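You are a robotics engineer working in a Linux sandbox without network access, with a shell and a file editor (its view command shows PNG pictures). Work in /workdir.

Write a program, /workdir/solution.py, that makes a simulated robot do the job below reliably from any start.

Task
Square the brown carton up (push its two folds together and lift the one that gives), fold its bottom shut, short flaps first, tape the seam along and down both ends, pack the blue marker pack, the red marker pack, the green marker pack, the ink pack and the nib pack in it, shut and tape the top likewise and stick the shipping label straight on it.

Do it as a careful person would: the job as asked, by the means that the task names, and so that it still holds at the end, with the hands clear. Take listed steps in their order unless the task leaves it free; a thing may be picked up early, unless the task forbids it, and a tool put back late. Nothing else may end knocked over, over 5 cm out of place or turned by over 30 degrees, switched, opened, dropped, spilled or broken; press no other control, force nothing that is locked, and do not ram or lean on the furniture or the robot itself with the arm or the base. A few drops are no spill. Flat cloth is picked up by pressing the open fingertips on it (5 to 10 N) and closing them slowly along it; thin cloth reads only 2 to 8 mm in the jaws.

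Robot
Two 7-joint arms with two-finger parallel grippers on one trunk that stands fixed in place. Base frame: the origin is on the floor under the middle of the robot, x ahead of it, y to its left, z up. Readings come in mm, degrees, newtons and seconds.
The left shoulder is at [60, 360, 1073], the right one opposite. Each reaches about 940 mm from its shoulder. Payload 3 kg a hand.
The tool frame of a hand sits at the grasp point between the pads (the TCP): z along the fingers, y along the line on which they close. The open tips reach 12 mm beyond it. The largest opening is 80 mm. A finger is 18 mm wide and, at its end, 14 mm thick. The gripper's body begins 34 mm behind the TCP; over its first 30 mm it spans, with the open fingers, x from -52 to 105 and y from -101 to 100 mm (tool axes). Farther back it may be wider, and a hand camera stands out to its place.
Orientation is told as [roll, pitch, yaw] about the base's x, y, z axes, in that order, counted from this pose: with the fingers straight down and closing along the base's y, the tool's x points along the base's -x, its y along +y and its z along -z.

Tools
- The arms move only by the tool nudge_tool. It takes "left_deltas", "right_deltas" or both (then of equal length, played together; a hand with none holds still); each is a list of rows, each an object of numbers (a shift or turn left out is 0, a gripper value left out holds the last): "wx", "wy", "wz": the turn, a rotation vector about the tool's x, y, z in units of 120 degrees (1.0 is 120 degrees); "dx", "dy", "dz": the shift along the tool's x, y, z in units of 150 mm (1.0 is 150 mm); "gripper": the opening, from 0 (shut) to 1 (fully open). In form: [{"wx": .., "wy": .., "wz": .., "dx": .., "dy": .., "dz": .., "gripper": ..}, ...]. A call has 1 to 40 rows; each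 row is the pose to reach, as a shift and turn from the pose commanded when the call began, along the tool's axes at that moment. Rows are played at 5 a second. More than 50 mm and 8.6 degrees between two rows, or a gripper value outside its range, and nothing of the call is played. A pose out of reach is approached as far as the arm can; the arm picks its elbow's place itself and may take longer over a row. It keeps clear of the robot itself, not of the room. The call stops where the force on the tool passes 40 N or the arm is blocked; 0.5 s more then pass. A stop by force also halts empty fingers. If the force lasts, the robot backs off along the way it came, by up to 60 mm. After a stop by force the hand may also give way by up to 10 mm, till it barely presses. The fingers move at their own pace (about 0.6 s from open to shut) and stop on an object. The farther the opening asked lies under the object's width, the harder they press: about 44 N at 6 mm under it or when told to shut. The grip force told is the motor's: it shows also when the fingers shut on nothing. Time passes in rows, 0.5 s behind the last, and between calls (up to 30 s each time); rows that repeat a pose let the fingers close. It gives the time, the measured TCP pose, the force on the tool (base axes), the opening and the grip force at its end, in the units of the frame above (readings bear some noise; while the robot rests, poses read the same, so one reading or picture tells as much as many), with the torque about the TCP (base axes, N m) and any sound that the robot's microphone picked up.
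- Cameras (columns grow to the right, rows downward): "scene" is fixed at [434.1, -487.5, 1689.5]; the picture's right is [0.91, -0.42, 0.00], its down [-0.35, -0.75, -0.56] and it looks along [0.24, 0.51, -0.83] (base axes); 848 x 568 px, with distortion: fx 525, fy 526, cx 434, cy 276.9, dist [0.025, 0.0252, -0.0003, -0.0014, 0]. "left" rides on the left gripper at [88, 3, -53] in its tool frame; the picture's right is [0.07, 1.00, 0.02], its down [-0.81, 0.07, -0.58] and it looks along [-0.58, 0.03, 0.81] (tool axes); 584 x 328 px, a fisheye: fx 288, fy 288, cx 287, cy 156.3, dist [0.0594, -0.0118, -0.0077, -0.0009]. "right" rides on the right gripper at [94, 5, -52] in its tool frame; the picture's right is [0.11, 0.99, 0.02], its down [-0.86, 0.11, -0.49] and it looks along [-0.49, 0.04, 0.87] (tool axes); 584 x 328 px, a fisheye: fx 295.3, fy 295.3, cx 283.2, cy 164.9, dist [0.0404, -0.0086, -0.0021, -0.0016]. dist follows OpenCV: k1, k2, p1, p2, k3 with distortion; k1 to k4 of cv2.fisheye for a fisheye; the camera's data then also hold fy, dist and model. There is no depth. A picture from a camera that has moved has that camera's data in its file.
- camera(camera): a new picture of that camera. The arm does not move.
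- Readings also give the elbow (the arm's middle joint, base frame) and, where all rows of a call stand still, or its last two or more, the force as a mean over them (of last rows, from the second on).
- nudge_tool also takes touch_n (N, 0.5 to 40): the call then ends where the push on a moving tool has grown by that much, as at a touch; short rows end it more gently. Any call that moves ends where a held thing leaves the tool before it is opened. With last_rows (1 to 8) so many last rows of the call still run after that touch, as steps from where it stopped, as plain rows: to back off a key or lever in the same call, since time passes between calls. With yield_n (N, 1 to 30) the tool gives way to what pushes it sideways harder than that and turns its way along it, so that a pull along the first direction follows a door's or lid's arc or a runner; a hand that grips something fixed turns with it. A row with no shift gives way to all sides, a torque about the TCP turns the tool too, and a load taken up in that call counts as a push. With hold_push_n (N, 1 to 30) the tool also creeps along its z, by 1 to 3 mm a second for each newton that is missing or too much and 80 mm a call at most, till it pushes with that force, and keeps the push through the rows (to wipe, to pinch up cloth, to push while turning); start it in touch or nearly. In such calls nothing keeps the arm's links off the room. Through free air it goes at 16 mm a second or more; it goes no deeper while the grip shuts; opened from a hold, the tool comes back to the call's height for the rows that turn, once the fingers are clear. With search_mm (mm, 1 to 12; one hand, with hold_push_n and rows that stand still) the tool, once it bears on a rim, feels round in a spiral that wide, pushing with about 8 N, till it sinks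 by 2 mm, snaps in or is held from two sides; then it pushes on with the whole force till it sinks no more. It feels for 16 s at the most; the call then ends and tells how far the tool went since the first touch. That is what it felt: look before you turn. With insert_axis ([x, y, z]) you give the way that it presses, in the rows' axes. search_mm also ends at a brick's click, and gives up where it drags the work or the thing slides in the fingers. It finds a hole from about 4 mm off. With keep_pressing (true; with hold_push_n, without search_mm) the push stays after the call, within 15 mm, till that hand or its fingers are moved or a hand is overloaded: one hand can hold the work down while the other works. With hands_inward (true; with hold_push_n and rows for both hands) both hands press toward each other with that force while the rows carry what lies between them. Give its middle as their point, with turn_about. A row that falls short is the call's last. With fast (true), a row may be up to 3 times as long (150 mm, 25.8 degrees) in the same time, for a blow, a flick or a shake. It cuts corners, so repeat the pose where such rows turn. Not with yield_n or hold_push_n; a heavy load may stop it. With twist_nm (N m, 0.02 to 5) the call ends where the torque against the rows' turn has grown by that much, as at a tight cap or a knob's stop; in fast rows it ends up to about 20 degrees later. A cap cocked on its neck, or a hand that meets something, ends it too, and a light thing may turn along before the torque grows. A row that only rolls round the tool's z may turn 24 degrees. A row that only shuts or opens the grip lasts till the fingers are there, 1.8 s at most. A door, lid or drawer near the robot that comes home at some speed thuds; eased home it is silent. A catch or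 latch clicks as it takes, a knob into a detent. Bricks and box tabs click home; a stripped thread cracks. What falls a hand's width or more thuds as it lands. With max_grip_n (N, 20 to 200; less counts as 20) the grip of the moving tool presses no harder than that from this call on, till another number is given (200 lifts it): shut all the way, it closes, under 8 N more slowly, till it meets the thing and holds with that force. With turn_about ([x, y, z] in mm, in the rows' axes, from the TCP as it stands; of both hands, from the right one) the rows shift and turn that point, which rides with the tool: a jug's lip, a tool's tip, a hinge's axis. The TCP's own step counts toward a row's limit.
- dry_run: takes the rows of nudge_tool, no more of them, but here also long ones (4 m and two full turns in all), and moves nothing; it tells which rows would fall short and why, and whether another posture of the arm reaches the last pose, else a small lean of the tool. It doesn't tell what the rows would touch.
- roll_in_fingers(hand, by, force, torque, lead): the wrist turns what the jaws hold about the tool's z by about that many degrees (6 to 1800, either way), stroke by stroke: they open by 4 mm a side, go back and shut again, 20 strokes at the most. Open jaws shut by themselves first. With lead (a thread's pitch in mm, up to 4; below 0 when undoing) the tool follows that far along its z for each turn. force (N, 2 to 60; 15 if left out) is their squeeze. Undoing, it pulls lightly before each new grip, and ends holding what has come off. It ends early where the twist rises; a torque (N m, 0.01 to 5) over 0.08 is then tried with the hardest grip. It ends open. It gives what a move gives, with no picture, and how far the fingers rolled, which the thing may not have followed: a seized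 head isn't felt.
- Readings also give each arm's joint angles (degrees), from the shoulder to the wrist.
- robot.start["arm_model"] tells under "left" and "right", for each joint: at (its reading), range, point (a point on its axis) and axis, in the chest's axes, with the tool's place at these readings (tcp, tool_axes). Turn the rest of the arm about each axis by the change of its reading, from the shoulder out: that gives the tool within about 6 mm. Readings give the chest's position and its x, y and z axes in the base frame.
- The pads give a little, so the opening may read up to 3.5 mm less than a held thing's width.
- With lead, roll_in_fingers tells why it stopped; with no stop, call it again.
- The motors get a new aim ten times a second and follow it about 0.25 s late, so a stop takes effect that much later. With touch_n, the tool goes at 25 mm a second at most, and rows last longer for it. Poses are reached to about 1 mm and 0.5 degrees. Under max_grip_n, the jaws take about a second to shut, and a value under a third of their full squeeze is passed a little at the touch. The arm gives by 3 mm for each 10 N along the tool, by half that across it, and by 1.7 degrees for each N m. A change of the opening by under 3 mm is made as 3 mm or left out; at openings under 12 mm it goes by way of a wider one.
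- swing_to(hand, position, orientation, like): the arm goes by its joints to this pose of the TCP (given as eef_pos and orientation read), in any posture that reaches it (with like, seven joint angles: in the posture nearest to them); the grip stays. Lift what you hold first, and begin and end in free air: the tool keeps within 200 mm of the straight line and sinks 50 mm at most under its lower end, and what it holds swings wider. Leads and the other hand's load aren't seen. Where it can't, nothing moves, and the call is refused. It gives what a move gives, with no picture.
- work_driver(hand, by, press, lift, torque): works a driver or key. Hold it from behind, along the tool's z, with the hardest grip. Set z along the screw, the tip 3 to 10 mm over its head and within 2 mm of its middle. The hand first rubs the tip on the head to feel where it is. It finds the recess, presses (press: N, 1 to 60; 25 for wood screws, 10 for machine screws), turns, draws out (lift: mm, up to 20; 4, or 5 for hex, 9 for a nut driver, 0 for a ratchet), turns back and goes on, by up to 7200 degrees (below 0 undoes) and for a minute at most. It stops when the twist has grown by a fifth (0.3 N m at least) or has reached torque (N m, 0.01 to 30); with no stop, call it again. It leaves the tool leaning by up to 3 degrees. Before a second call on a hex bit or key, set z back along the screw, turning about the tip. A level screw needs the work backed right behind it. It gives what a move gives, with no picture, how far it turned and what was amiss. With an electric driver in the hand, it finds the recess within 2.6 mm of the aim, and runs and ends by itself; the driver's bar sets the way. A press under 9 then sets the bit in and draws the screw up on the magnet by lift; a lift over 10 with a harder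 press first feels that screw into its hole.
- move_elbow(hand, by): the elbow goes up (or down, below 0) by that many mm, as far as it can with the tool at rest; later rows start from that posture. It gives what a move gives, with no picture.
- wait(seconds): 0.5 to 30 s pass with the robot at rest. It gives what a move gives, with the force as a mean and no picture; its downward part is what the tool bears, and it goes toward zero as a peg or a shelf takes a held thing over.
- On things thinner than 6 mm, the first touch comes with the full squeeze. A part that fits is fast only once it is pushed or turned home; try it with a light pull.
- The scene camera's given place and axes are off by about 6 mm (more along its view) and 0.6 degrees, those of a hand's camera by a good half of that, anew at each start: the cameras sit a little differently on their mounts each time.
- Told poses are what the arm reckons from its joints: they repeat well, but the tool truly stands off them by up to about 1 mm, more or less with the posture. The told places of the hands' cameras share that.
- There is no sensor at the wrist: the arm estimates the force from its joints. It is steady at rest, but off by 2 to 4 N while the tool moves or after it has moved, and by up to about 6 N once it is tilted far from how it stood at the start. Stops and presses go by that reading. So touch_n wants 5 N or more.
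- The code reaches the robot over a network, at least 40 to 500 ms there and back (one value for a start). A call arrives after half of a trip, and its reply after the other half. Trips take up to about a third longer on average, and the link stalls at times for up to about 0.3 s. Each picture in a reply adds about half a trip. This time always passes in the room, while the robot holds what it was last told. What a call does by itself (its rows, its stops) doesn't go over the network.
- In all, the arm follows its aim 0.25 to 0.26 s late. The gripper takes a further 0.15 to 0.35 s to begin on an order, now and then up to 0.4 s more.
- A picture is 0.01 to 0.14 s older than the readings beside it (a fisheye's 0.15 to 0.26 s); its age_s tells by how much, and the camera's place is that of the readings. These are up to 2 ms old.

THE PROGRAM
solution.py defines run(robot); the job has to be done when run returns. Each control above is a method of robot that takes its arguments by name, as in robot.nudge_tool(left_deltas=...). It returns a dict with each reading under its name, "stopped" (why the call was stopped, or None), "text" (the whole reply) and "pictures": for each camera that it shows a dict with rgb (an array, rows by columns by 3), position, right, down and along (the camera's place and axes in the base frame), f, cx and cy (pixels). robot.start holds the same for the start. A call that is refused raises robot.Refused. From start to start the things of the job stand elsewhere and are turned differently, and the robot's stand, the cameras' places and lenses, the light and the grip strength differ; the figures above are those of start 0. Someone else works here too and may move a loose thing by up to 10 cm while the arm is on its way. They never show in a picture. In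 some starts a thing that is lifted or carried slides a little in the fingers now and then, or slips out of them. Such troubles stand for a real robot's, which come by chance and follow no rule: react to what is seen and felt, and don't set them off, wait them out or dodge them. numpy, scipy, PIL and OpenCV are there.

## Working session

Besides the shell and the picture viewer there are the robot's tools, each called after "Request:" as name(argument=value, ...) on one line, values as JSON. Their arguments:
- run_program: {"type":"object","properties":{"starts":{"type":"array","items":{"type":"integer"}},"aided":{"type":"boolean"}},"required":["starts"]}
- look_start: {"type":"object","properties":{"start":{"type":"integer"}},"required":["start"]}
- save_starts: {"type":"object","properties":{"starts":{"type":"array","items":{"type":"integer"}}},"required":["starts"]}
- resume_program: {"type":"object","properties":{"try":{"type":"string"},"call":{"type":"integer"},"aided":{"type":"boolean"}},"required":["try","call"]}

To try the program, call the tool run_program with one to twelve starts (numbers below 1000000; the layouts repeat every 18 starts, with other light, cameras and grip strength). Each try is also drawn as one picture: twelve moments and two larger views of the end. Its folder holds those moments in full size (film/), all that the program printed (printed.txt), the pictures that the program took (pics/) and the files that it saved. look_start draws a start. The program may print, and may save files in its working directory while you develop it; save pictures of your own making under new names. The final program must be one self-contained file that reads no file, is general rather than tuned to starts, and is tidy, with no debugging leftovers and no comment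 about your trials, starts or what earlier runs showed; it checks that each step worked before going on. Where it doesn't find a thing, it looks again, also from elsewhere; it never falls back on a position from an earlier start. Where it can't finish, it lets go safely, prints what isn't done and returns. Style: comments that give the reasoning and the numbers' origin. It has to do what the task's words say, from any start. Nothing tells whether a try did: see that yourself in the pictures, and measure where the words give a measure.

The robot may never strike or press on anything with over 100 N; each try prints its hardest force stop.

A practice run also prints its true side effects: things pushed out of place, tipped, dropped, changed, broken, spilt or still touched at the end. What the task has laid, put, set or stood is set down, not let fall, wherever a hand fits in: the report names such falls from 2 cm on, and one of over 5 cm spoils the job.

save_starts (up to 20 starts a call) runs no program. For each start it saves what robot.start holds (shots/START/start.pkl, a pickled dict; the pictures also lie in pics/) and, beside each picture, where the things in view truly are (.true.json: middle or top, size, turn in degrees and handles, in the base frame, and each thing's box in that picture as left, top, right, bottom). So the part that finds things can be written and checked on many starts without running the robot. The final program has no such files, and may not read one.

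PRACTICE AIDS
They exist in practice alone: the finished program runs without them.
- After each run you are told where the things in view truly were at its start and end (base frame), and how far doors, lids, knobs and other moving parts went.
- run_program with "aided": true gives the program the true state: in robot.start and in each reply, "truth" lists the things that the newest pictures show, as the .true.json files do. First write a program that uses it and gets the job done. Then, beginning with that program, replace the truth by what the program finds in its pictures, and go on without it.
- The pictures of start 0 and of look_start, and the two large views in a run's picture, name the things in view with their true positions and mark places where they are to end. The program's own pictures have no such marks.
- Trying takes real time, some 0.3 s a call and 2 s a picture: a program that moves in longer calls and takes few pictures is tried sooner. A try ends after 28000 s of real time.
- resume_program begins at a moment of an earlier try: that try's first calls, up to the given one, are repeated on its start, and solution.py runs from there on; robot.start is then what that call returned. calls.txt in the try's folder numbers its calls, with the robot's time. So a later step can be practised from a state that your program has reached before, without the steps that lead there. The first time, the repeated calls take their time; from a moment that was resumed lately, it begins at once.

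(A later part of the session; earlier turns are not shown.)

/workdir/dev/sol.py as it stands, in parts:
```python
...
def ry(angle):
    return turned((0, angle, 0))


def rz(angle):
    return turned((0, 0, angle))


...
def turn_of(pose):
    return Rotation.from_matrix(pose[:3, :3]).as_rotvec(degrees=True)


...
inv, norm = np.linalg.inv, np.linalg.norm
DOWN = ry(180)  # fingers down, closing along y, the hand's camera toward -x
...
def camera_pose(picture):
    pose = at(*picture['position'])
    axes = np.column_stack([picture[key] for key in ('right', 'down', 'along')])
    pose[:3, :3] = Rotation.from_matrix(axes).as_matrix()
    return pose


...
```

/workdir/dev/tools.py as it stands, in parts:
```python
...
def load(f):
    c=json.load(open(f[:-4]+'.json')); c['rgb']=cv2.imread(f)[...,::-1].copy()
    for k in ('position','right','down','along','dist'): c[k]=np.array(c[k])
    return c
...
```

Request:
run_program(starts=[200,201,202,203,204,205,206,207,208,209], aided=false)

```text
start 200: the program ran to its end; ended at 1281 s after 652 calls; force stops 0; side effects: none; picture: runs/111_start200/film.png
truly, at the start (base frame, mm): brown carton middle [675.0, 170.0, 733.0], turned -99.0 degrees; marker pack middle [580.0, 375.0, 742.0], turned -95.0 degrees; brown carton inside top [631.0, 177.0, 810.0], turned -99.0 degrees; marker pack middle [666.0, 399.0, 742.0], turned -91.0 degrees; marker pack middle [743.0, 391.0, 742.0], turned -98.0 degrees; ink pack middle [826.0, 455.0, 751.0], turned -98.0 degrees; nib pack middle [887.0, 314.0, 751.0], turned -62.0 degrees; shipping label middle [828.0, -338.0, 807.0], turned -87.0 degrees; brown carton back bottom flap middle [564.0, 36.0, 742.0], turned to 0.0 degrees (shut 90.0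, open 0.0); brown carton back wall middle [652.0, 22.0, 742.0], turned to 178.0 degrees (shut 90.0, open 0.0); brown carton back top flap middle [740.0, 8.0, 742.0], turned to 0.0 degrees (shut 90.0, open 0.0); brown carton front bottom flap middle [587.0, 184.0, 733.0], turned to 0.0 degrees (shut 90.0, open 0.0); brown carton left bottom flap middle [597.0, 218.0, 740.0], turned to 0.0 degrees (shut 90.0, open 0.0); red tape gun middle [743.0, -208.0, 760.0], turned 15.0 degrees; brown carton left wall middle [681.0, 205.0, 740.0], turned to 2.0 degrees (shut 90.0, open 0.0); brown carton front top flap middle [763.0, 157.0, 733.0], turned to 0.0 degrees (shut 90.0, open 0.0)
truly, at the end (base frame, mm): brown carton middle [660.0, -50.0, 784.0], turned 164.0 degrees; shipping label middle [670.0, -9.0, 836.0], turned -106.0 degrees
truly, parts that move: brown carton back bottom flap turns from 90 (shut) to 0 (open) degrees: 0 at the start, -2.2 to 90.3 on the way, 90 at the end; brown carton back wall turns from 90 (shut) to 0 (open) degrees: 178 at the start, 45 to 178 on the way, 90.1 at the end; brown carton back top flap turns from 90 (shut) to 0 (open) degrees: 0 at the start, -104.2 to 90.3 on the way, 90.2 at the end; brown carton front bottom flap turns from 90 (shut) to 0 (open) degrees: 0 at the start, -1 to 90.2 on the way, 90 at the end; brown carton left bottom flap turns from 90 (shut) to 0 (open) degrees: 0 at the start, 0 to 109.7 on the way, 89.7 at the end; brown carton left wall turns from 90 (shut) to 0 (open) degrees: 2 at the start, 2 to 135 on the way, 89.9 at the end; brown carton front top flap turns from 90 (shut) to 0 (open) degrees: 0 at the start, -101.7 to 90.3 on the way, 90.2 at the end; brown carton left top flap turns from 90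 (shut) to 0 (open) degrees: 0 at the start, -5.7 to 102.5 on the way, 89.9 at the end

start 201: the program ran to its end; ended at 1295 s after 670 calls; force stops 0; side effects: none; picture: runs/111_start201/film.png
truly, at the start (base frame, mm): brown carton middle [716.0, 184.0, 734.0], turned -79.0 degrees; marker pack middle [692.0, 416.0, 743.0], turned 86.0 degrees; brown carton inside top [672.0, 175.0, 811.0], turned -79.0 degrees; marker pack middle [795.0, 394.0, 743.0], turned 87.0 degrees; marker pack middle [594.0, 438.0, 743.0], turned -84.0 degrees; ink pack middle [865.0, 401.0, 751.0], turned 88.0 degrees; nib pack middle [723.0, 552.0, 751.0], turned 121.0 degrees; shipping label middle [790.0, -374.0, 807.0], turned -77.0 degrees; brown carton back bottom flap middle [659.0, 19.0, 743.0], turned to 0.0 degrees (shut 90.0, open 0.0); brown carton right bottom flap middle [669.0, -14.0, 736.0], turned to -0.0 degrees (shut 90.0, open 0.0); brown carton back wall middle [746.0, 37.0, 743.0], turned to 178.0 degrees (shut 90.0, open 0.0); brown carton front bottom flap middle [629.0, 166.0, 734.0], turned to 0.0 degrees (shut 90.0, open 0.0); brown carton left bottom flap middle [626.0, 201.0, 740.0], turned to 0.0 degrees (shut 90.0, open 0.0); red tape gun middle [787.0, -216.0, 761.0], turned 36.0 degrees; brown carton back top flap middle [833.0, 55.0, 743.0], turned to 0.0 degrees (shut 90.0, open 0.0); brown carton left wall middle [709.0, 218.0, 740.0], turned to 2.0 degrees (shut 90.0, open 0.0)
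truly, at the end (base frame, mm): brown carton middle [660.0, -21.0, 785.0], turned 165.0 degrees; shipping label middle [670.0, 20.0, 837.0], turned -106.0 degrees; brown carton right top flap middle [609.0, 72.0, 831.0], turned to 89.9 degrees (shut 90.0, open 0.0)
truly, parts that move: brown carton back bottom flap turns from 90 (shut) to 0 (open) degrees: 0 at the start, -2.3 to 90.3 on the way, 90 at the end; brown carton right bottom flap turns from 90 (shut) to 0 (open) degrees: -0 at the start, -0 to 108 on the way, 89.7 at the end; brown carton back wall turns from 90 (shut) to 0 (open) degrees: 178 at the start, 45 to 178 on the way, 90.2 at the end; brown carton front bottom flap turns from 90 (shut) to 0 (open) degrees: 0 at the start, -2 to 90.3 on the way, 90 at the end; brown carton left bottom flap turns from 90 (shut) to 0 (open) degrees: 0 at the start, 0 to 109.2 on the way, 89.7 at the end; brown carton back top flap turns from 90 (shut) to 0 (open) degrees: 0 at the start, -103.8 to 90.3 on the way, 90.2 at the end; brown carton left wall turns from 90 (shut) to 0 (open) degrees: 2 at the start, 2 to 135 on the way, 89.8 at the end; brown carton left top flap turns from 90 (shut) to 0 (open) degrees: 0 at the start, -5.8 to 101 on the way, 89.9 at the end

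start 202: the program ran to its end; ended at 1388 s after 669 calls; force stops 0; side effects: none; picture: runs/111_start202/film.png
truly, at the start (base frame, mm): brown carton middle [697.0, 52.0, 742.0], turned -89.0 degrees; marker pack middle [607.0, 320.0, 751.0], turned -87.0 degrees; brown carton inside top [652.0, 51.0, 818.0], turned -89.0 degrees; marker pack middle [704.0, 295.0, 751.0], turned -83.0 degrees; marker pack middle [810.0, 298.0, 751.0], turned -82.0 degrees; ink pack middle [891.0, 335.0, 760.0], turned -71.0 degrees; nib pack middle [883.0, 190.0, 760.0], turned -96.0 degrees; shipping label middle [764.0, -461.0, 815.0], turned -95.0 degrees; brown carton back bottom flap middle [611.0, -100.0, 751.0], turned to 0.0 degrees (shut 90.0, open 0.0); brown carton back wall middle [700.0, -98.0, 751.0], turned to 178.0 degrees (shut 90.0, open 0.0); red tape gun middle [710.0, -316.0, 769.0], turned 1.0 degrees; brown carton back top flap middle [789.0, -96.0, 751.0], turned to 0.0 degrees (shut 90.0, open 0.0); brown carton front bottom flap middle [608.0, 50.0, 742.0], turned to 0.0 degrees (shut 90.0, open 0.0); brown carton left bottom flap middle [611.0, 86.0, 748.0], turned to 0.0 degrees (shut 90.0, open 0.0); brown carton left wall middle [696.0, 87.0, 748.0], turned to 2.0 degrees (shut 90.0, open 0.0); brown carton front top flap middle [786.0, 54.0, 742.0], turned to 0.0 degrees (shut 90.0, open 0.0)
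truly, at the end (base frame, mm): brown carton middle [650.0, -131.0, 792.0], turned 165.0 degrees; shipping label middle [661.0, -90.0, 845.0], turned -105.0 degrees; red tape gun middle [711.0, -320.0, 769.0], turned 1.0 degrees; brown carton front top flap middle [660.0, -95.0, 843.0], turned to 90.2 degrees (shut 90.0, open 0.0)
truly, parts that move: brown carton back bottom flap turns from 90 (shut) to 0 (open) degrees: 0 at the start, -2.3 to 90.3 on the way, 90 at the end; brown carton back wall turns from 90 (shut) to 0 (open) degrees: 178 at the start, 45 to 178 on the way, 90.1 at the end; brown carton back top flap turns from 90 (shut) to 0 (open) degrees: 0 at the start, -104.8 to 90.3 on the way, 90.2 at the end; brown carton front bottom flap turns from 90 (shut) to 0 (open) degrees: 0 at the start, -0.8 to 90.3 on the way, 90 at the end; brown carton left bottom flap turns from 90 (shut) to 0 (open) degrees: 0 at the start, 0 to 106.4 on the way, 89.7 at the end; brown carton left wall turns from 90 (shut) to 0 (open) degrees: 2 at the start, 2 to 135 on the way, 89.9 at the end; brown carton front top flap turns from 90 (shut) to 0 (open) degrees: 0 at the start, -101.3 to 90.3 on the way, 90.2 at the end; brown carton left top flap turns from 90 (shut) to 0 (open) degrees: 0 at the start, -5.7 to 103.3 on the way, 89.9 at the end

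start 203: the program ran to its end; ended at 1401 s after 654 calls; force stops 0; side effects: none; picture: runs/111_start203/film.png
truly, at the start (base frame, mm): brown carton middle [690.0, 107.0, 749.0], turned -98.0 degrees; marker pack middle [828.0, 333.0, 757.0], turned -93.0 degrees; brown carton inside top [645.0, 113.0, 825.0], turned -98.0 degrees; marker pack middle [618.0, 335.0, 757.0], turned -88.0 degrees; marker pack middle [745.0, 371.0, 757.0], turned -100.0 degrees; ink pack middle [923.0, 249.0, 766.0], turned -83.0 degrees; nib pack middle [921.0, 399.0, 766.0], turned -67.0 degrees; shipping label middle [695.0, -436.0, 822.0], turned -65.0 degrees; brown carton back bottom flap middle [581.0, -29.0, 758.0], turned to 0.0 degrees (shut 90.0, open 0.0); brown carton left bottom flap middle [611.0, 154.0, 755.0], turned to 0.0 degrees (shut 90.0, open 0.0); brown carton front bottom flap middle [602.0, 120.0, 749.0], turned to 0.0 degrees (shut 90.0, open 0.0); brown carton back wall middle [668.0, -41.0, 758.0], turned to 178.0 degrees (shut 90.0, open 0.0); brown carton left wall middle [695.0, 142.0, 755.0], turned to 2.0 degrees (shut 90.0, open 0.0)
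truly, at the end (base frame, mm): brown carton middle [665.0, -52.0, 799.0], turned 165.0 degrees; shipping label middle [676.0, -11.0, 852.0], turned -105.0 degrees; label feeder middle [718.0, -425.0, 784.0], turned -65.0 degrees
truly, parts that move: brown carton back bottom flap turns from 90 (shut) to 0 (open) degrees: 0 at the start, -2.3 to 90.3 on the way, 90 at the end; brown carton left bottom flap turns from 90 (shut) to 0 (open) degrees: 0 at the start, 0 to 108.5 on the way, 89.7 at the end; brown carton front bottom flap turns from 90 (shut) to 0 (open) degrees: 0 at the start, -0.4 to 90.3 on the way, 90 at the end; brown carton back wall turns from 90 (shut) to 0 (open) degrees: 178 at the start, 45 to 178 on the way, 90.1 at the end; brown carton left wall turns from 90 (shut) to 0 (open) degrees: 2 at the start, 2 to 135 on the way, 89.9 at the end; brown carton back top flap turns from 90 (shut) to 0 (open) degrees: 0 at the start, -105 to 90.3 on the way, 90.2 at the end; brown carton left top flap turns from 90 (shut) to 0 (open) degrees: 0 at the start, -5.7 to 102.4 on the way, 89.9 at the end; brown carton right wall turns from 90 (shut) to 0 (open) degrees: 2 at the start, 2 to 89.9 on the way, 89.9 at the end

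start 204: the program ran to its end; ended at 1292 s after 660 calls; force stops 0; side effects: none; picture: runs/111_start204/film.png
truly, at the start (base frame, mm): brown carton middle [697.0, 68.0, 746.0], turned -93.0 degrees; marker pack middle [612.0, 305.0, 755.0], turned -94.0 degrees; brown carton inside top [652.0, 70.0, 822.0], turned -93.0 degrees; marker pack middle [799.0, 296.0, 755.0], turned -76.0 degrees; marker pack middle [705.0, 258.0, 755.0], turned -105.0 degrees; ink pack middle [911.0, 237.0, 764.0], turned -113.0 degrees; nib pack middle [862.0, 393.0, 764.0], turned -84.0 degrees; shipping label middle [869.0, -442.0, 819.0], turned -85.0 degrees; brown carton right bottom flap middle [604.0, -113.0, 748.0], turned to -0.0 degrees (shut 90.0, open 0.0); brown carton back bottom flap middle [601.0, -78.0, 755.0], turned to 0.0 degrees (shut 90.0, open 0.0); brown carton right wall middle [688.0, -117.0, 748.0], turned to 2.0 degrees (shut 90.0, open 0.0); red tape gun middle [691.0, -283.0, 773.0], turned -8.0 degrees; brown carton back wall middle [690.0, -82.0, 755.0], turned to 178.0 degrees (shut 90.0, open 0.0); brown carton back top flap middle [779.0, -86.0, 755.0], turned to 0.0 degrees (shut 90.0, open 0.0); brown carton front bottom flap middle [608.0, 72.0, 746.0], turned to 0.0 degrees (shut 90.0, open 0.0); brown carton left bottom flap middle [613.0, 107.0, 752.0], turned to 0.0 degrees (shut 90.0, open 0.0)
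truly, at the end (base frame, mm): brown carton middle [649.0, -122.0, 796.0], turned 165.0 degrees; shipping label middle [658.0, -81.0, 849.0], turned -106.0 degrees; red tape gun middle [692.0, -286.0, 773.0], turned -9.0 degrees; brown carton front top flap middle [659.0, -86.0, 847.0], turned to 90.2 degrees (shut 90.0, open 0.0)
truly, parts that move: brown carton right bottom flap turns from 90 (shut) to 0 (open) degrees: -0 at the start, -0 to 108.8 on the way, 89.7 at the end; brown carton back bottom flap turns from 90 (shut) to 0 (open) degrees: 0 at the start, -2.4 to 90.3 on the way, 90 at the end; brown carton right wall turns from 90 (shut) to 0 (open) degrees: 2 at the start, 2 to 135 on the way, 89.9 at the end; brown carton back wall turns from 90 (shut) to 0 (open) degrees: 178 at the start, 45 to 178 on the way, 90.1 at the end; brown carton back top flap turns from 90 (shut) to 0 (open) degrees: 0 at the start, -105.6 to 90.3 on the way, 90.2 at the end; brown carton front bottom flap turns from 90 (shut) to 0 (open) degrees: 0 at the start, -1.1 to 90.3 on the way, 90 at the end; brown carton left bottom flap turns from 90 (shut) to 0 (open) degrees: 0 at the start, 0 to 106.1 on the way, 89.7 at the end; brown carton left wall turns from 90 (shut) to 0 (open) degrees: 2 at the start, 2 to 135 on the way, 89.9 at the end

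start 205: the program ran to its end; ended at 1360 s after 683 calls; force stops 0; side effects: none; picture: runs/111_start205/film.png
truly, at the start (base frame, mm): brown carton middle [632.0, 143.0, 746.0], turned -90.0 degrees; marker pack middle [700.0, 346.0, 754.0], turned -96.0 degrees; brown carton inside top [588.0, 143.0, 823.0], turned -90.0 degrees; marker pack middle [783.0, 331.0, 754.0], turned 99.0 degrees; marker pack middle [598.0, 386.0, 754.0], turned 112.0 degrees; ink pack middle [895.0, 289.0, 763.0], turned -88.0 degrees; nib pack middle [840.0, 429.0, 763.0], turned -94.0 degrees; shipping label middle [726.0, -420.0, 819.0], turned -119.0 degrees; brown carton back bottom flap middle [544.0, -8.0, 755.0], turned to 0.0 degrees (shut 90.0, open 0.0); brown carton right bottom flap middle [548.0, -43.0, 748.0], turned to -0.0 degrees (shut 90.0, open 0.0); brown carton back wall middle [633.0, -7.0, 755.0], turned to 178.0 degrees (shut 90.0, open 0.0); brown carton front bottom flap middle [544.0, 142.0, 746.0], turned to 0.0 degrees (shut 90.0, open 0.0); brown carton back top flap middle [722.0, -7.0, 755.0], turned to 0.0 degrees (shut 90.0, open 0.0); brown carton left bottom flap middle [547.0, 178.0, 752.0], turned to 0.0 degrees (shut 90.0, open 0.0); brown carton left wall middle [632.0, 178.0, 752.0], turned to 2.0 degrees (shut 90.0, open 0.0); brown carton front top flap middle [721.0, 143.0, 746.0], turned to 0.0 degrees (shut 90.0, open 0.0)
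truly, at the end (base frame, mm): brown carton middle [649.0, -43.0, 797.0], turned 165.0 degrees; shipping label middle [659.0, -2.0, 849.0], turned -105.0 degrees; label feeder middle [748.0, -433.0, 782.0], turned -119.0 degrees; brown carton right top flap middle [597.0, 50.0, 843.0], turned to 89.9 degrees (shut 90.0, open 0.0)
truly, parts that move: brown carton back bottom flap turns from 90 (shut) to 0 (open) degrees: 0 at the start, -2.3 to 90.3 on the way, 90 at the end; brown carton right bottom flap turns from 90 (shut) to 0 (open) degrees: -0 at the start, -0 to 108.1 on the way, 89.7 at the end; brown carton back wall turns from 90 (shut) to 0 (open) degrees: 178 at the start, 45 to 178 on the way, 90.1 at the end; brown carton front bottom flap turns from 90 (shut) to 0 (open) degrees: 0 at the start, -0.3 to 90.3 on the way, 90 at the end; brown carton back top flap turns from 90 (shut) to 0 (open) degrees: 0 at the start, -104.8 to 90.3 on the way, 90.2 at the end; brown carton left bottom flap turns from 90 (shut) to 0 (open) degrees: 0 at the start, 0 to 108.9 on the way, 89.7 at the end; brown carton left wall turns from 90 (shut) to 0 (open) degrees: 2 at the start, 2 to 135 on the way, 89.9 at the end; brown carton front top flap turns from 90 (shut) to 0 (open) degrees: 0 at the start, -101.3 to 90.3 on the way, 90.2 at the end

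start 206: the program ran to its end; ended at 1367 s after 715 calls; force stops 0; side effects: none; picture: runs/111_start206/film.png
truly, at the start (base frame, mm): brown carton middle [729.0, 205.0, 740.0], turned -95.0 degrees; marker pack middle [567.0, 441.0, 750.0], turned -90.0 degrees; brown carton inside top [685.0, 209.0, 817.0], turned -95.0 degrees; marker pack middle [650.0, 442.0, 750.0], turned -94.0 degrees; marker pack middle [728.0, 462.0, 750.0], turned -95.0 degrees; ink pack middle [863.0, 495.0, 758.0], turned -85.0 degrees; nib pack middle [883.0, 367.0, 758.0], turned -44.0 degrees; shipping label middle [858.0, -283.0, 814.0], turned -84.0 degrees; brown carton back bottom flap middle [627.0, 64.0, 750.0], turned to 0.0 degrees (shut 90.0, open 0.0); brown carton right bottom flap middle [628.0, 28.0, 743.0], turned to -0.0 degrees (shut 90.0, open 0.0); brown carton back wall middle [716.0, 56.0, 750.0], turned to 178.0 degrees (shut 90.0, open 0.0); brown carton front bottom flap middle [641.0, 213.0, 740.0], turned to 0.0 degrees (shut 90.0, open 0.0); brown carton left bottom flap middle [648.0, 247.0, 747.0], turned to 0.0 degrees (shut 90.0, open 0.0); brown carton back top flap middle [804.0, 48.0, 750.0], turned to 0.0 degrees (shut 90.0, open 0.0); brown carton left wall middle [732.0, 240.0, 747.0], turned to 2.0 degrees (shut 90.0, open 0.0)
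truly, at the end (base frame, mm): brown carton middle [669.0, -20.0, 791.0], turned 164.0 degrees; shipping label middle [680.0, 21.0, 844.0], turned -106.0 degrees; brown carton right top flap middle [618.0, 73.0, 838.0], turned to 89.9 degrees (shut 90.0, open 0.0); brown carton right wall middle [582.0, 84.0, 791.0], turned to 89.9 degrees (shut 90.0, open 0.0)
truly, parts that move: brown carton back bottom flap turns from 90 (shut) to 0 (open) degrees: 0 at the start, -2.2 to 90.3 on the way, 90 at the end; brown carton right bottom flap turns from 90 (shut) to 0 (open) degrees: -0 at the start, -0 to 107.2 on the way, 89.7 at the end; brown carton back wall turns from 90 (shut) to 0 (open) degrees: 178 at the start, 45 to 178 on the way, 90.1 at the end; brown carton front bottom flap turns from 90 (shut) to 0 (open) degrees: 0 at the start, -0.9 to 90.3 on the way, 90 at the end; brown carton left bottom flap turns from 90 (shut) to 0 (open) degrees: 0 at the start, 0 to 108.3 on the way, 89.7 at the end; brown carton back top flap turns from 90 (shut) to 0 (open) degrees: 0 at the start, -103.4 to 90.3 on the way, 90.2 at the end; brown carton left wall turns from 90 (shut) to 0 (open) degrees: 2 at the start, 2 to 135 on the way, 89.9 at the end; brown carton left top flap turns from 90 (shut) to 0 (open) degrees: 0 at the start, -5.8 to 101.6 on the way, 89.9 at the end
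packing the green marker pack: the arm stopped (stopped in row 5 (left hand): the held thing left the tool; the commanded pose is now the measured one)

start 207: the program ran to its end; ended at 1448 s after 710 calls; force stops 0; side effects: none; picture: runs/111_start207/film.png
truly, at the start (base frame, mm): brown carton middle [740.0, 90.0, 752.0], turned -98.0 degrees; marker pack middle [784.0, 337.0, 761.0], turned 95.0 degrees; brown carton inside top [696.0, 96.0, 828.0], turned -98.0 degrees; marker pack middle [607.0, 333.0, 761.0], turned 88.0 degrees; marker pack middle [702.0, 336.0, 761.0], turned -83.0 degrees; ink pack middle [881.0, 258.0, 770.0], turned -89.0 degrees; nib pack middle [921.0, 356.0, 770.0], turned -112.0 degrees; shipping label middle [777.0, -445.0, 825.0], turned -103.0 degrees; brown carton back bottom flap middle [632.0, -46.0, 761.0], turned to 0.0 degrees (shut 90.0, open 0.0); brown carton right bottom flap middle [631.0, -82.0, 754.0], turned to -0.0 degrees (shut 90.0, open 0.0); brown carton left bottom flap middle [660.0, 136.0, 758.0], turned to 0.0 degrees (shut 90.0, open 0.0); brown carton front bottom flap middle [652.0, 102.0, 752.0], turned to 0.0 degrees (shut 90.0, open 0.0); brown carton left wall middle [745.0, 125.0, 758.0], turned to 2.0 degrees (shut 90.0, open 0.0); brown carton back wall middle [720.0, -58.0, 761.0], turned to 178.0 degrees (shut 90.0, open 0.0); brown carton right wall middle [715.0, -93.0, 754.0], turned to 2.0 degrees (shut 90.0, open 0.0)
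truly, at the end (base frame, mm): brown carton middle [661.0, -92.0, 802.0], turned 165.0 degrees; shipping label middle [671.0, -51.0, 855.0], turned -106.0 degrees
truly, parts that move: brown carton back bottom flap turns from 90 (shut) to 0 (open) degrees: 0 at the start, -2.3 to 90.3 on the way, 90 at the end; brown carton right bottom flap turns from 90 (shut) to 0 (open) degrees: -0 at the start, -0 to 108.3 on the way, 89.7 at the end; brown carton left bottom flap turns from 90 (shut) to 0 (open) degrees: 0 at the start, 0 to 108.8 on the way, 89.7 at the end; brown carton front bottom flap turns from 90 (shut) to 0 (open) degrees: 0 at the start, -0.8 to 90.3 on the way, 90 at the end; brown carton left wall turns from 90 (shut) to 0 (open) degrees: 2 at the start, 2 to 135 on the way, 89.8 at the end; brown carton back wall turns from 90 (shut) to 0 (open) degrees: 178 at the start, 45 to 178 on the way, 90.2 at the end; brown carton right wall turns from 90 (shut) to 0 (open) degrees: 2 at the start, 2 to 135 on the way, 89.8 at the end; brown carton back top flap turns from 90 (shut) to 0 (open) degrees: 0 at the start, -103.4 to 90.3 on the way, 90.2 at the end
packing the ink pack: the arm stopped (stopped (left hand): the held thing left the tool; the commanded pose is now the measured one)

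start 208: the program ran to its end; ended at 1431 s after 720 calls; force stops 0; side effects: none; picture: runs/111_start208/film.png
truly, at the start (base frame, mm): brown carton middle [673.0, 153.0, 732.0], turned -84.0 degrees; marker pack middle [665.0, 398.0, 742.0], turned -103.0 degrees; brown carton inside top [628.0, 149.0, 809.0], turned -84.0 degrees; marker pack middle [765.0, 377.0, 742.0], turned -108.0 degrees; marker pack middle [846.0, 228.0, 742.0], turned -100.0 degrees; ink pack middle [938.0, 300.0, 752.0], turned -54.0 degrees; nib pack middle [903.0, 444.0, 752.0], turned -56.0 degrees; shipping label middle [754.0, -399.0, 806.0], turned -61.0 degrees; brown carton right bottom flap middle [607.0, -39.0, 735.0], turned to -0.0 degrees (shut 90.0, open 0.0); brown carton back bottom flap middle [599.0, -5.0, 741.0], turned to 0.0 degrees (shut 90.0, open 0.0); brown carton right wall middle [691.0, -31.0, 735.0], turned to 2.0 degrees (shut 90.0, open 0.0); brown carton back wall middle [688.0, 4.0, 741.0], turned to 178.0 degrees (shut 90.0, open 0.0); red tape gun middle [782.0, -206.0, 759.0], turned 2.0 degrees; brown carton right top flap middle [776.0, -23.0, 735.0], turned to -0.0 degrees (shut 90.0, open 0.0); brown carton back top flap middle [776.0, 13.0, 741.0], turned to 0.0 degrees (shut 90.0, open 0.0); brown carton front bottom flap middle [584.0, 144.0, 732.0], turned to 0.0 degrees (shut 90.0, open 0.0)
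truly, at the end (base frame, mm): brown carton middle [670.0, -22.0, 783.0], turned 165.0 degrees; shipping label middle [679.0, 20.0, 835.0], turned -106.0 degrees; brown carton right top flap middle [619.0, 71.0, 830.0], turned to 89.9 degrees (shut 90.0, open 0.0)
truly, parts that move: brown carton right bottom flap turns from 90 (shut) to 0 (open) degrees: -0 at the start, -0 to 108.2 on the way, 89.7 at the end; brown carton back bottom flap turns from 90 (shut) to 0 (open) degrees: 0 at the start, -2.3 to 90.3 on the way, 90 at the end; brown carton right wall turns from 90 (shut) to 0 (open) degrees: 2 at the start, 2 to 135 on the way, 89.8 at the end; brown carton back wall turns from 90 (shut) to 0 (open) degrees: 178 at the start, 45 to 178 on the way, 90.2 at the end; brown carton right top flap turns from 90 (shut) to 0 (open) degrees: -0 at the start, -0 to 102.4 on the way, 89.9 at the end; brown carton back top flap turns from 90 (shut) to 0 (open) degrees: 0 at the start, -102.5 to 90.3 on the way, 90.2 at the end; brown carton front bottom flap turns from 90 (shut) to 0 (open) degrees: 0 at the start, -0.9 to 90.3 on the way, 90 at the end; brown carton left bottom flap turns from 90 (shut) to 0 (open) degrees: 0 at the start, 0 to 107.6 on the way, 89.7 at the end

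start 209: the program ran to its end; ended at 1294 s after 648 calls; force stops 0; side effects: none; picture: runs/111_start209/film.png
truly, at the start (base frame, mm): marker pack middle [566.0, 394.0, 747.0], turned -75.0 degrees; brown carton inside top [676.0, 152.0, 814.0], turned -91.0 degrees; marker pack middle [656.0, 381.0, 747.0], turned -65.0 degrees; marker pack middle [742.0, 391.0, 747.0], turned -65.0 degrees; ink pack middle [817.0, 464.0, 756.0], turned -73.0 degrees; nib pack middle [842.0, 364.0, 756.0], turned -78.0 degrees; shipping label middle [829.0, -339.0, 811.0], turned -86.0 degrees; brown carton back bottom flap middle [629.0, 3.0, 746.0], turned to 0.0 degrees (shut 90.0, open 0.0); brown carton right bottom flap middle [632.0, -32.0, 740.0], turned to -0.0 degrees (shut 90.0, open 0.0); brown carton back wall middle [717.0, 1.0, 746.0], turned to 178.0 degrees (shut 90.0, open 0.0); brown carton right wall middle [717.0, -35.0, 740.0], turned to 2.0 degrees (shut 90.0, open 0.0); brown carton back top flap middle [806.0, -1.0, 746.0], turned to 0.0 degrees (shut 90.0, open 0.0); brown carton right top flap middle [802.0, -36.0, 740.0], turned to -0.0 degrees (shut 90.0, open 0.0); brown carton front bottom flap middle [632.0, 153.0, 737.0], turned to 0.0 degrees (shut 90.0, open 0.0); red tape gun middle [719.0, -207.0, 765.0], turned 5.0 degrees; brown carton left bottom flap middle [637.0, 188.0, 744.0], turned to 0.0 degrees (shut 90.0, open 0.0)
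truly, at the end (base frame, mm): brown carton middle [661.0, -52.0, 788.0], turned 165.0 degrees; shipping label middle [670.0, -10.0, 841.0], turned -106.0 degrees
truly, parts that move: brown carton back bottom flap turns from 90 (shut) to 0 (open) degrees: 0 at the start, -2.3 to 90.3 on the way, 90 at the end; brown carton right bottom flap turns from 90 (shut) to 0 (open) degrees: -0 at the start, -0 to 108 on the way, 89.7 at the end; brown carton back wall turns from 90 (shut) to 0 (open) degrees: 178 at the start, 45 to 178 on the way, 90.2 at the end; brown carton right wall turns from 90 (shut) to 0 (open) degrees: 2 at the start, 2 to 135 on the way, 89.8 at the end; brown carton back top flap turns from 90 (shut) to 0 (open) degrees: 0 at the start, -104.6 to 90.3 on the way, 90.2 at the end; brown carton right top flap turns from 90 (shut) to 0 (open) degrees: -0 at the start, -0 to 102 on the way, 89.9 at the end; brown carton front bottom flap turns from 90 (shut) to 0 (open) degrees: 0 at the start, -0.8 to 90.1 on the way, 90 at the end; brown carton left bottom flap turns from 90 (shut) to 0 (open) degrees: 0 at the start, 0 to 108.8 on the way, 89.7 at the end
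```

View /workdir/runs/111_start206/film.png

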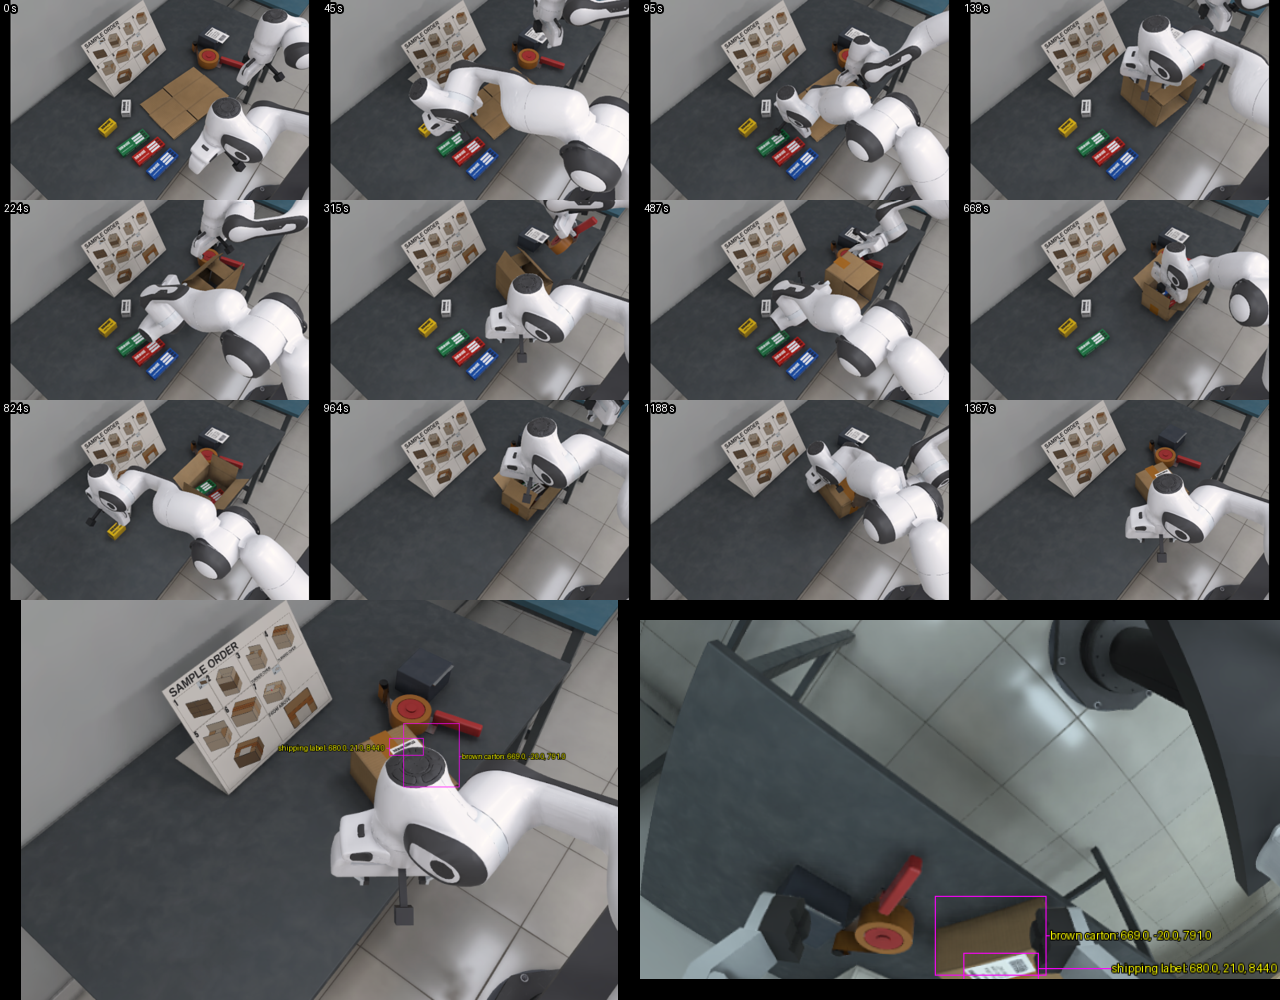

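```bash
cd /workdir/runs; cp ../solution.py ../dev/final_run111.py; for d in 111_*; do echo "$d: $(cat $d/printed.txt | cut -c1-100) pics=$(ls $d/pics/*.png | wc -l)"; done; ls 111_start206 111_start206/film; ls 111_start206/pics | head -8; head -20 111_start206/calls.txt | cut -c1-150
```

```text
111_start200:  pics=100
111_start201:  pics=107
111_start202:  pics=109
111_start203:  pics=106
111_start204:  pics=106
111_start205:  pics=109
111_start206: packing the green marker pack: the arm stopped (stopped in row 5 (left hand): the held thing left th pics=111
111_start207: packing the ink pack: the arm stopped (stopped (left hand): the held thing left the tool; the comman pics=115
111_start208:  pics=110
111_start209:  pics=106
111_start206:
calls.txt
film
film.png
pics
printed.txt
solution.py

111_start206/film:
00_0s.png
01_45s.png
02_95s.png
03_139s.png
04_224s.png
05_315s.png
06_487s.png
07_668s.png
08_824s.png
09_964s.png
10_1188s.png
11_1367s.png
000_left.json
000_left.png
000_right.json
000_right.png
000_scene.json
000_scene.png
005_left.json
005_left.png
1 2.5 s swing_to
2 4.6 s swing_to
3 7.0 s nudge_tool
4 7.1 s camera
5 7.4 s camera
6 9.4 s swing_to
7 11.7 s swing_to
8 13.3 s nudge_tool
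9 13.4 s camera
10 13.6 s camera
11 18.1 s swing_to
12 21.8 s swing_to
13 23.5 s nudge_tool
14 23.7 s camera
15 23.9 s camera
16 25.7 s swing_to
17 27.2 s swing_to
18 28.8 s nudge_tool
19 29.0 s camera
20 29.2 s camera
```

```bash
cd /workdir/dev; cat > chk.py <<'EOF'
"""chk.py RUN [starts]: per start bottom tape x2, contents, top tape x2, label"""
import sys, glob, json, numpy as np, cv2
import sol as S
from sol import *
run = sys.argv[1]; dirs = sorted(glob.glob(f'/workdir/runs/{run}_*'))
if sys.argv[2:]: dirs = [d for d in dirs if d.split('start')[-1] in sys.argv[2:]]
rows = []
for d in dirs:
    P = {f[:-5]: camera_pose(json.load(open(f))) for f in sorted(glob.glob(d + '/pics/*_left.json'), key=lambda f: int(f.split('/')[-1].split('_')[0]))}
    names = list(P); mount = inv(DOWN) @ P[names[0]]
    def like(att, tol): return [n for n in names if norm(turn_of(inv(att @ mount) @ P[n])) < tol]
    tape = like(rz(-15) @ ry(-12) @ DOWN, 7); inside = like(rz(-75) @ ry(22) @ DOWN, 3)
    nxt = lambda n: n.rsplit('/', 1)[0] + '/%03d_right' % (int(n.split('/')[-1].split('_')[0]) + 1)
    zs = [P[n][2, 3] for n in tape]; bottom = [n for n, z in zip(tape, zs) if z > max(zs) - 30][-1]
    def im(n, w):
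        a = cv2.imread(n + '.png'); h = min(int(w * 0.78), 328); a = a[164 - h // 2:164 + h // 2, 292 - w // 2:292 + w // 2]
        return cv2.resize(np.clip(a * 1.35, 0, 255).astype(np.uint8), (256, 200), interpolation=cv2.INTER_AREA if w > 256 else cv2.INTER_CUBIC)
    row = np.hstack([im(bottom, 420), im(nxt(bottom), 420), im(inside[-1], 220), im(tape[-1], 420), im(nxt(tape[-1]), 420), im(names[-1], 220)])
    cv2.putText(row, d.split('start')[-1] + f' ({len(tape)})', (2, 16), 0, 0.55, (0, 255, 255), 2); rows.append(row)
for k in range(0, len(rows), 5): cv2.imwrite(f'/workdir/tmp/c{k // 5}.png', np.vstack(rows[k:k + 5]))
EOF
mkdir -p ../tmp; python3 chk.py 111; ls ../tmp/c?.png
```

```text
../tmp/c0.png
../tmp/c1.png
```

View /workdir/tmp/c0.png

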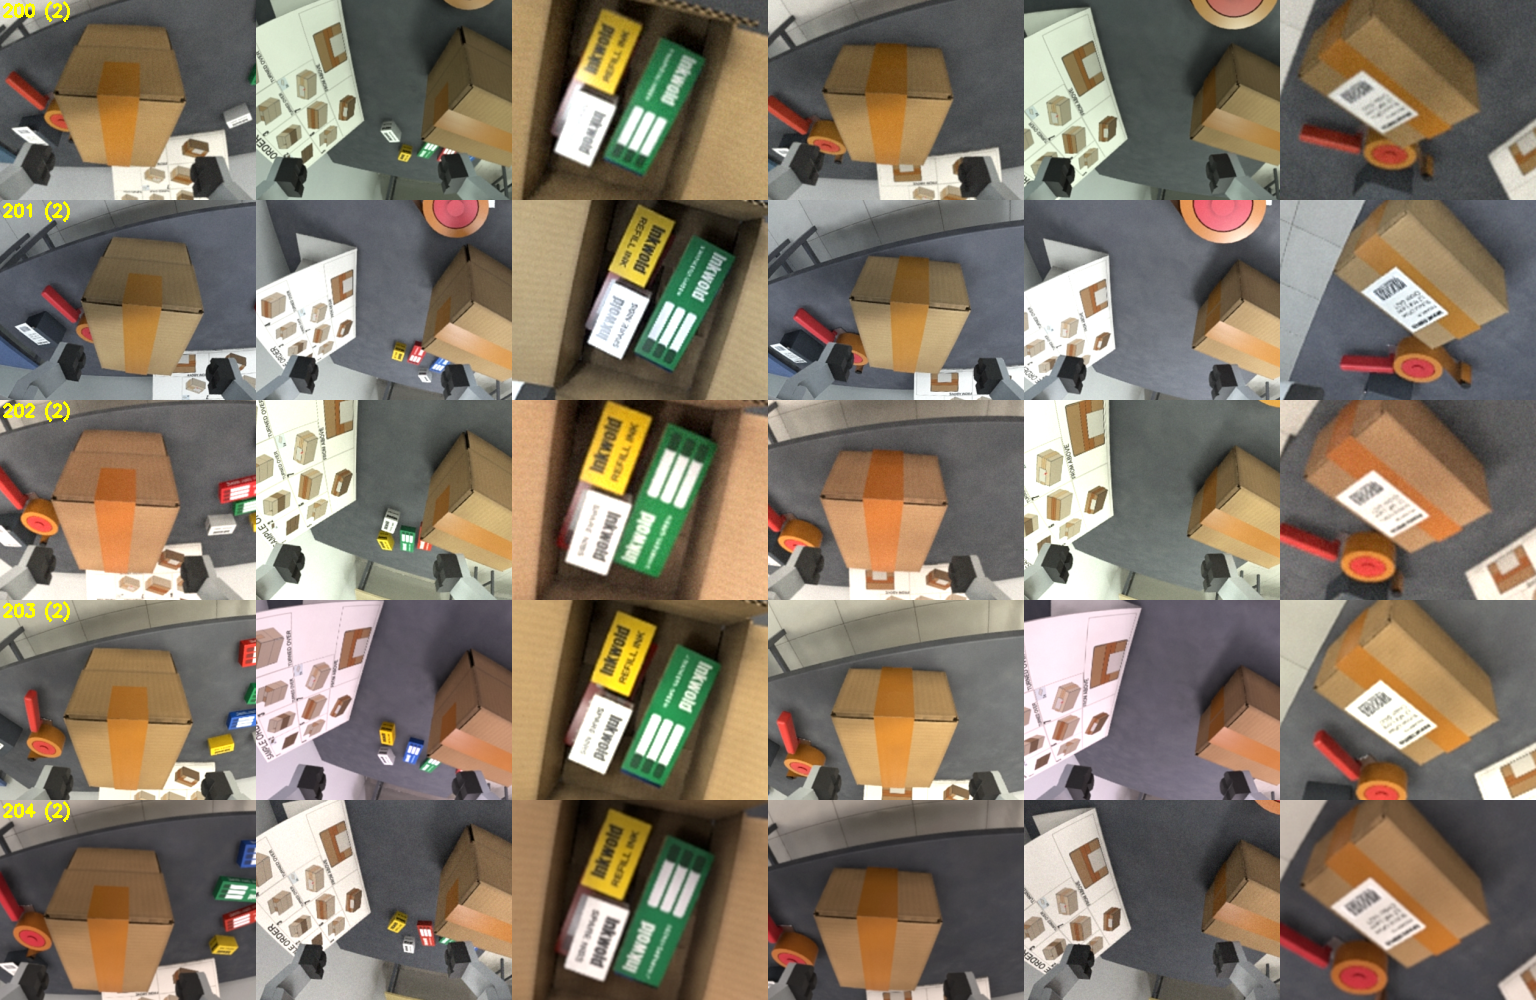

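View /workdir/tmp/c1.png

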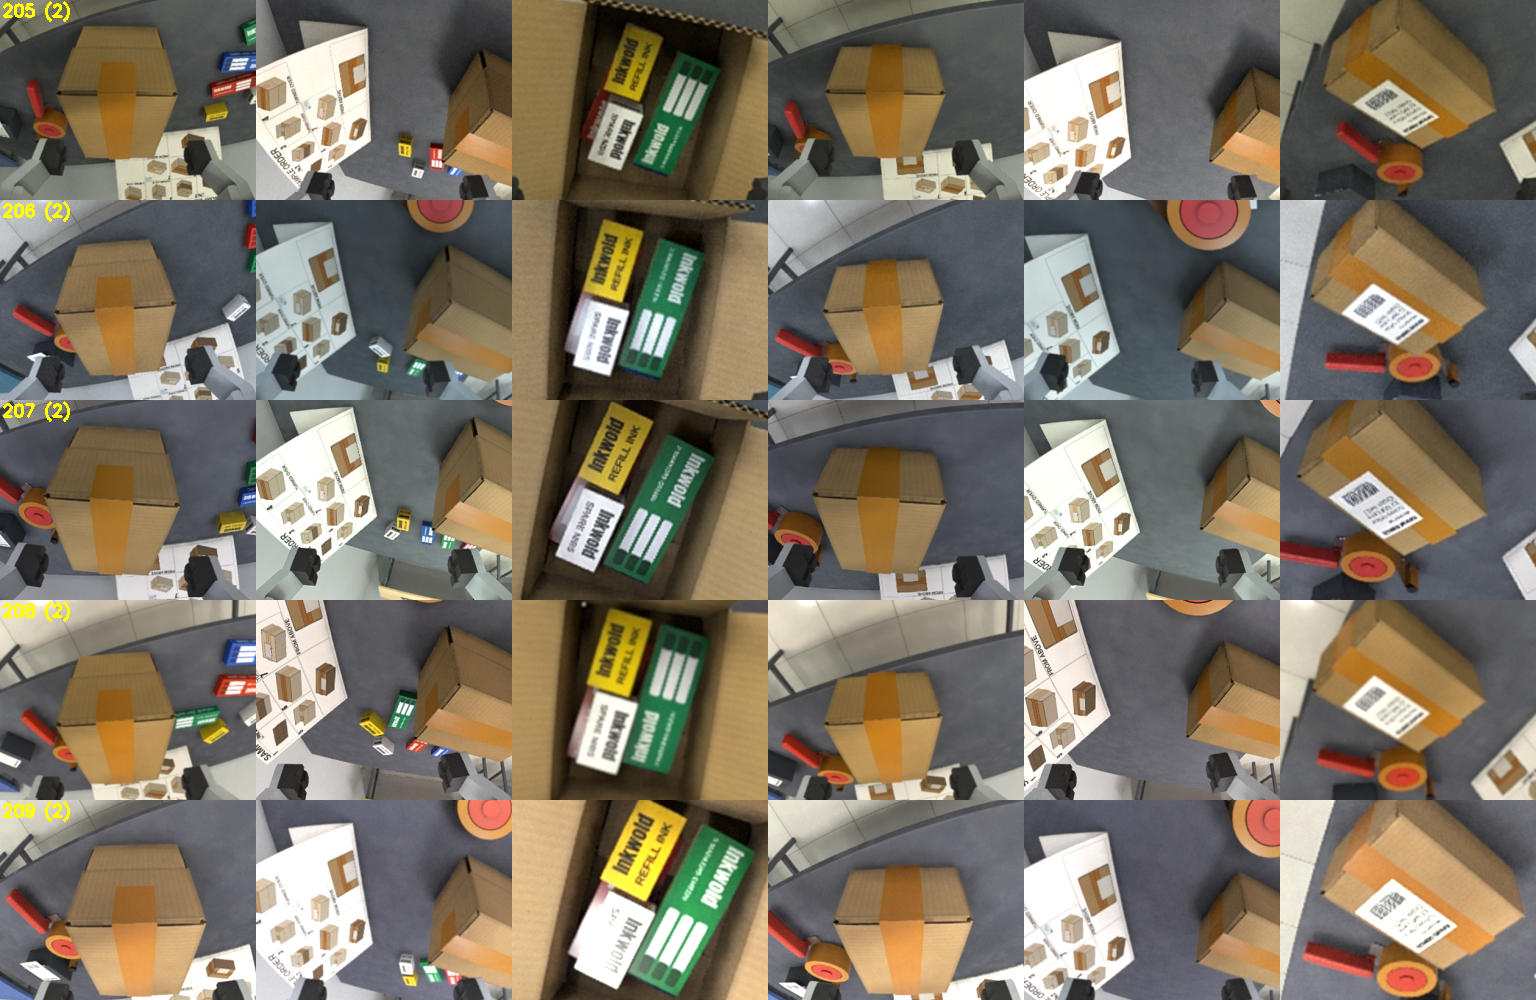

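```bash
cd /workdir; cmp solution.py dev/final_run111.py && echo same; ls runs | tail -3
```

```text
same
111_start207
111_start208
111_start209
```

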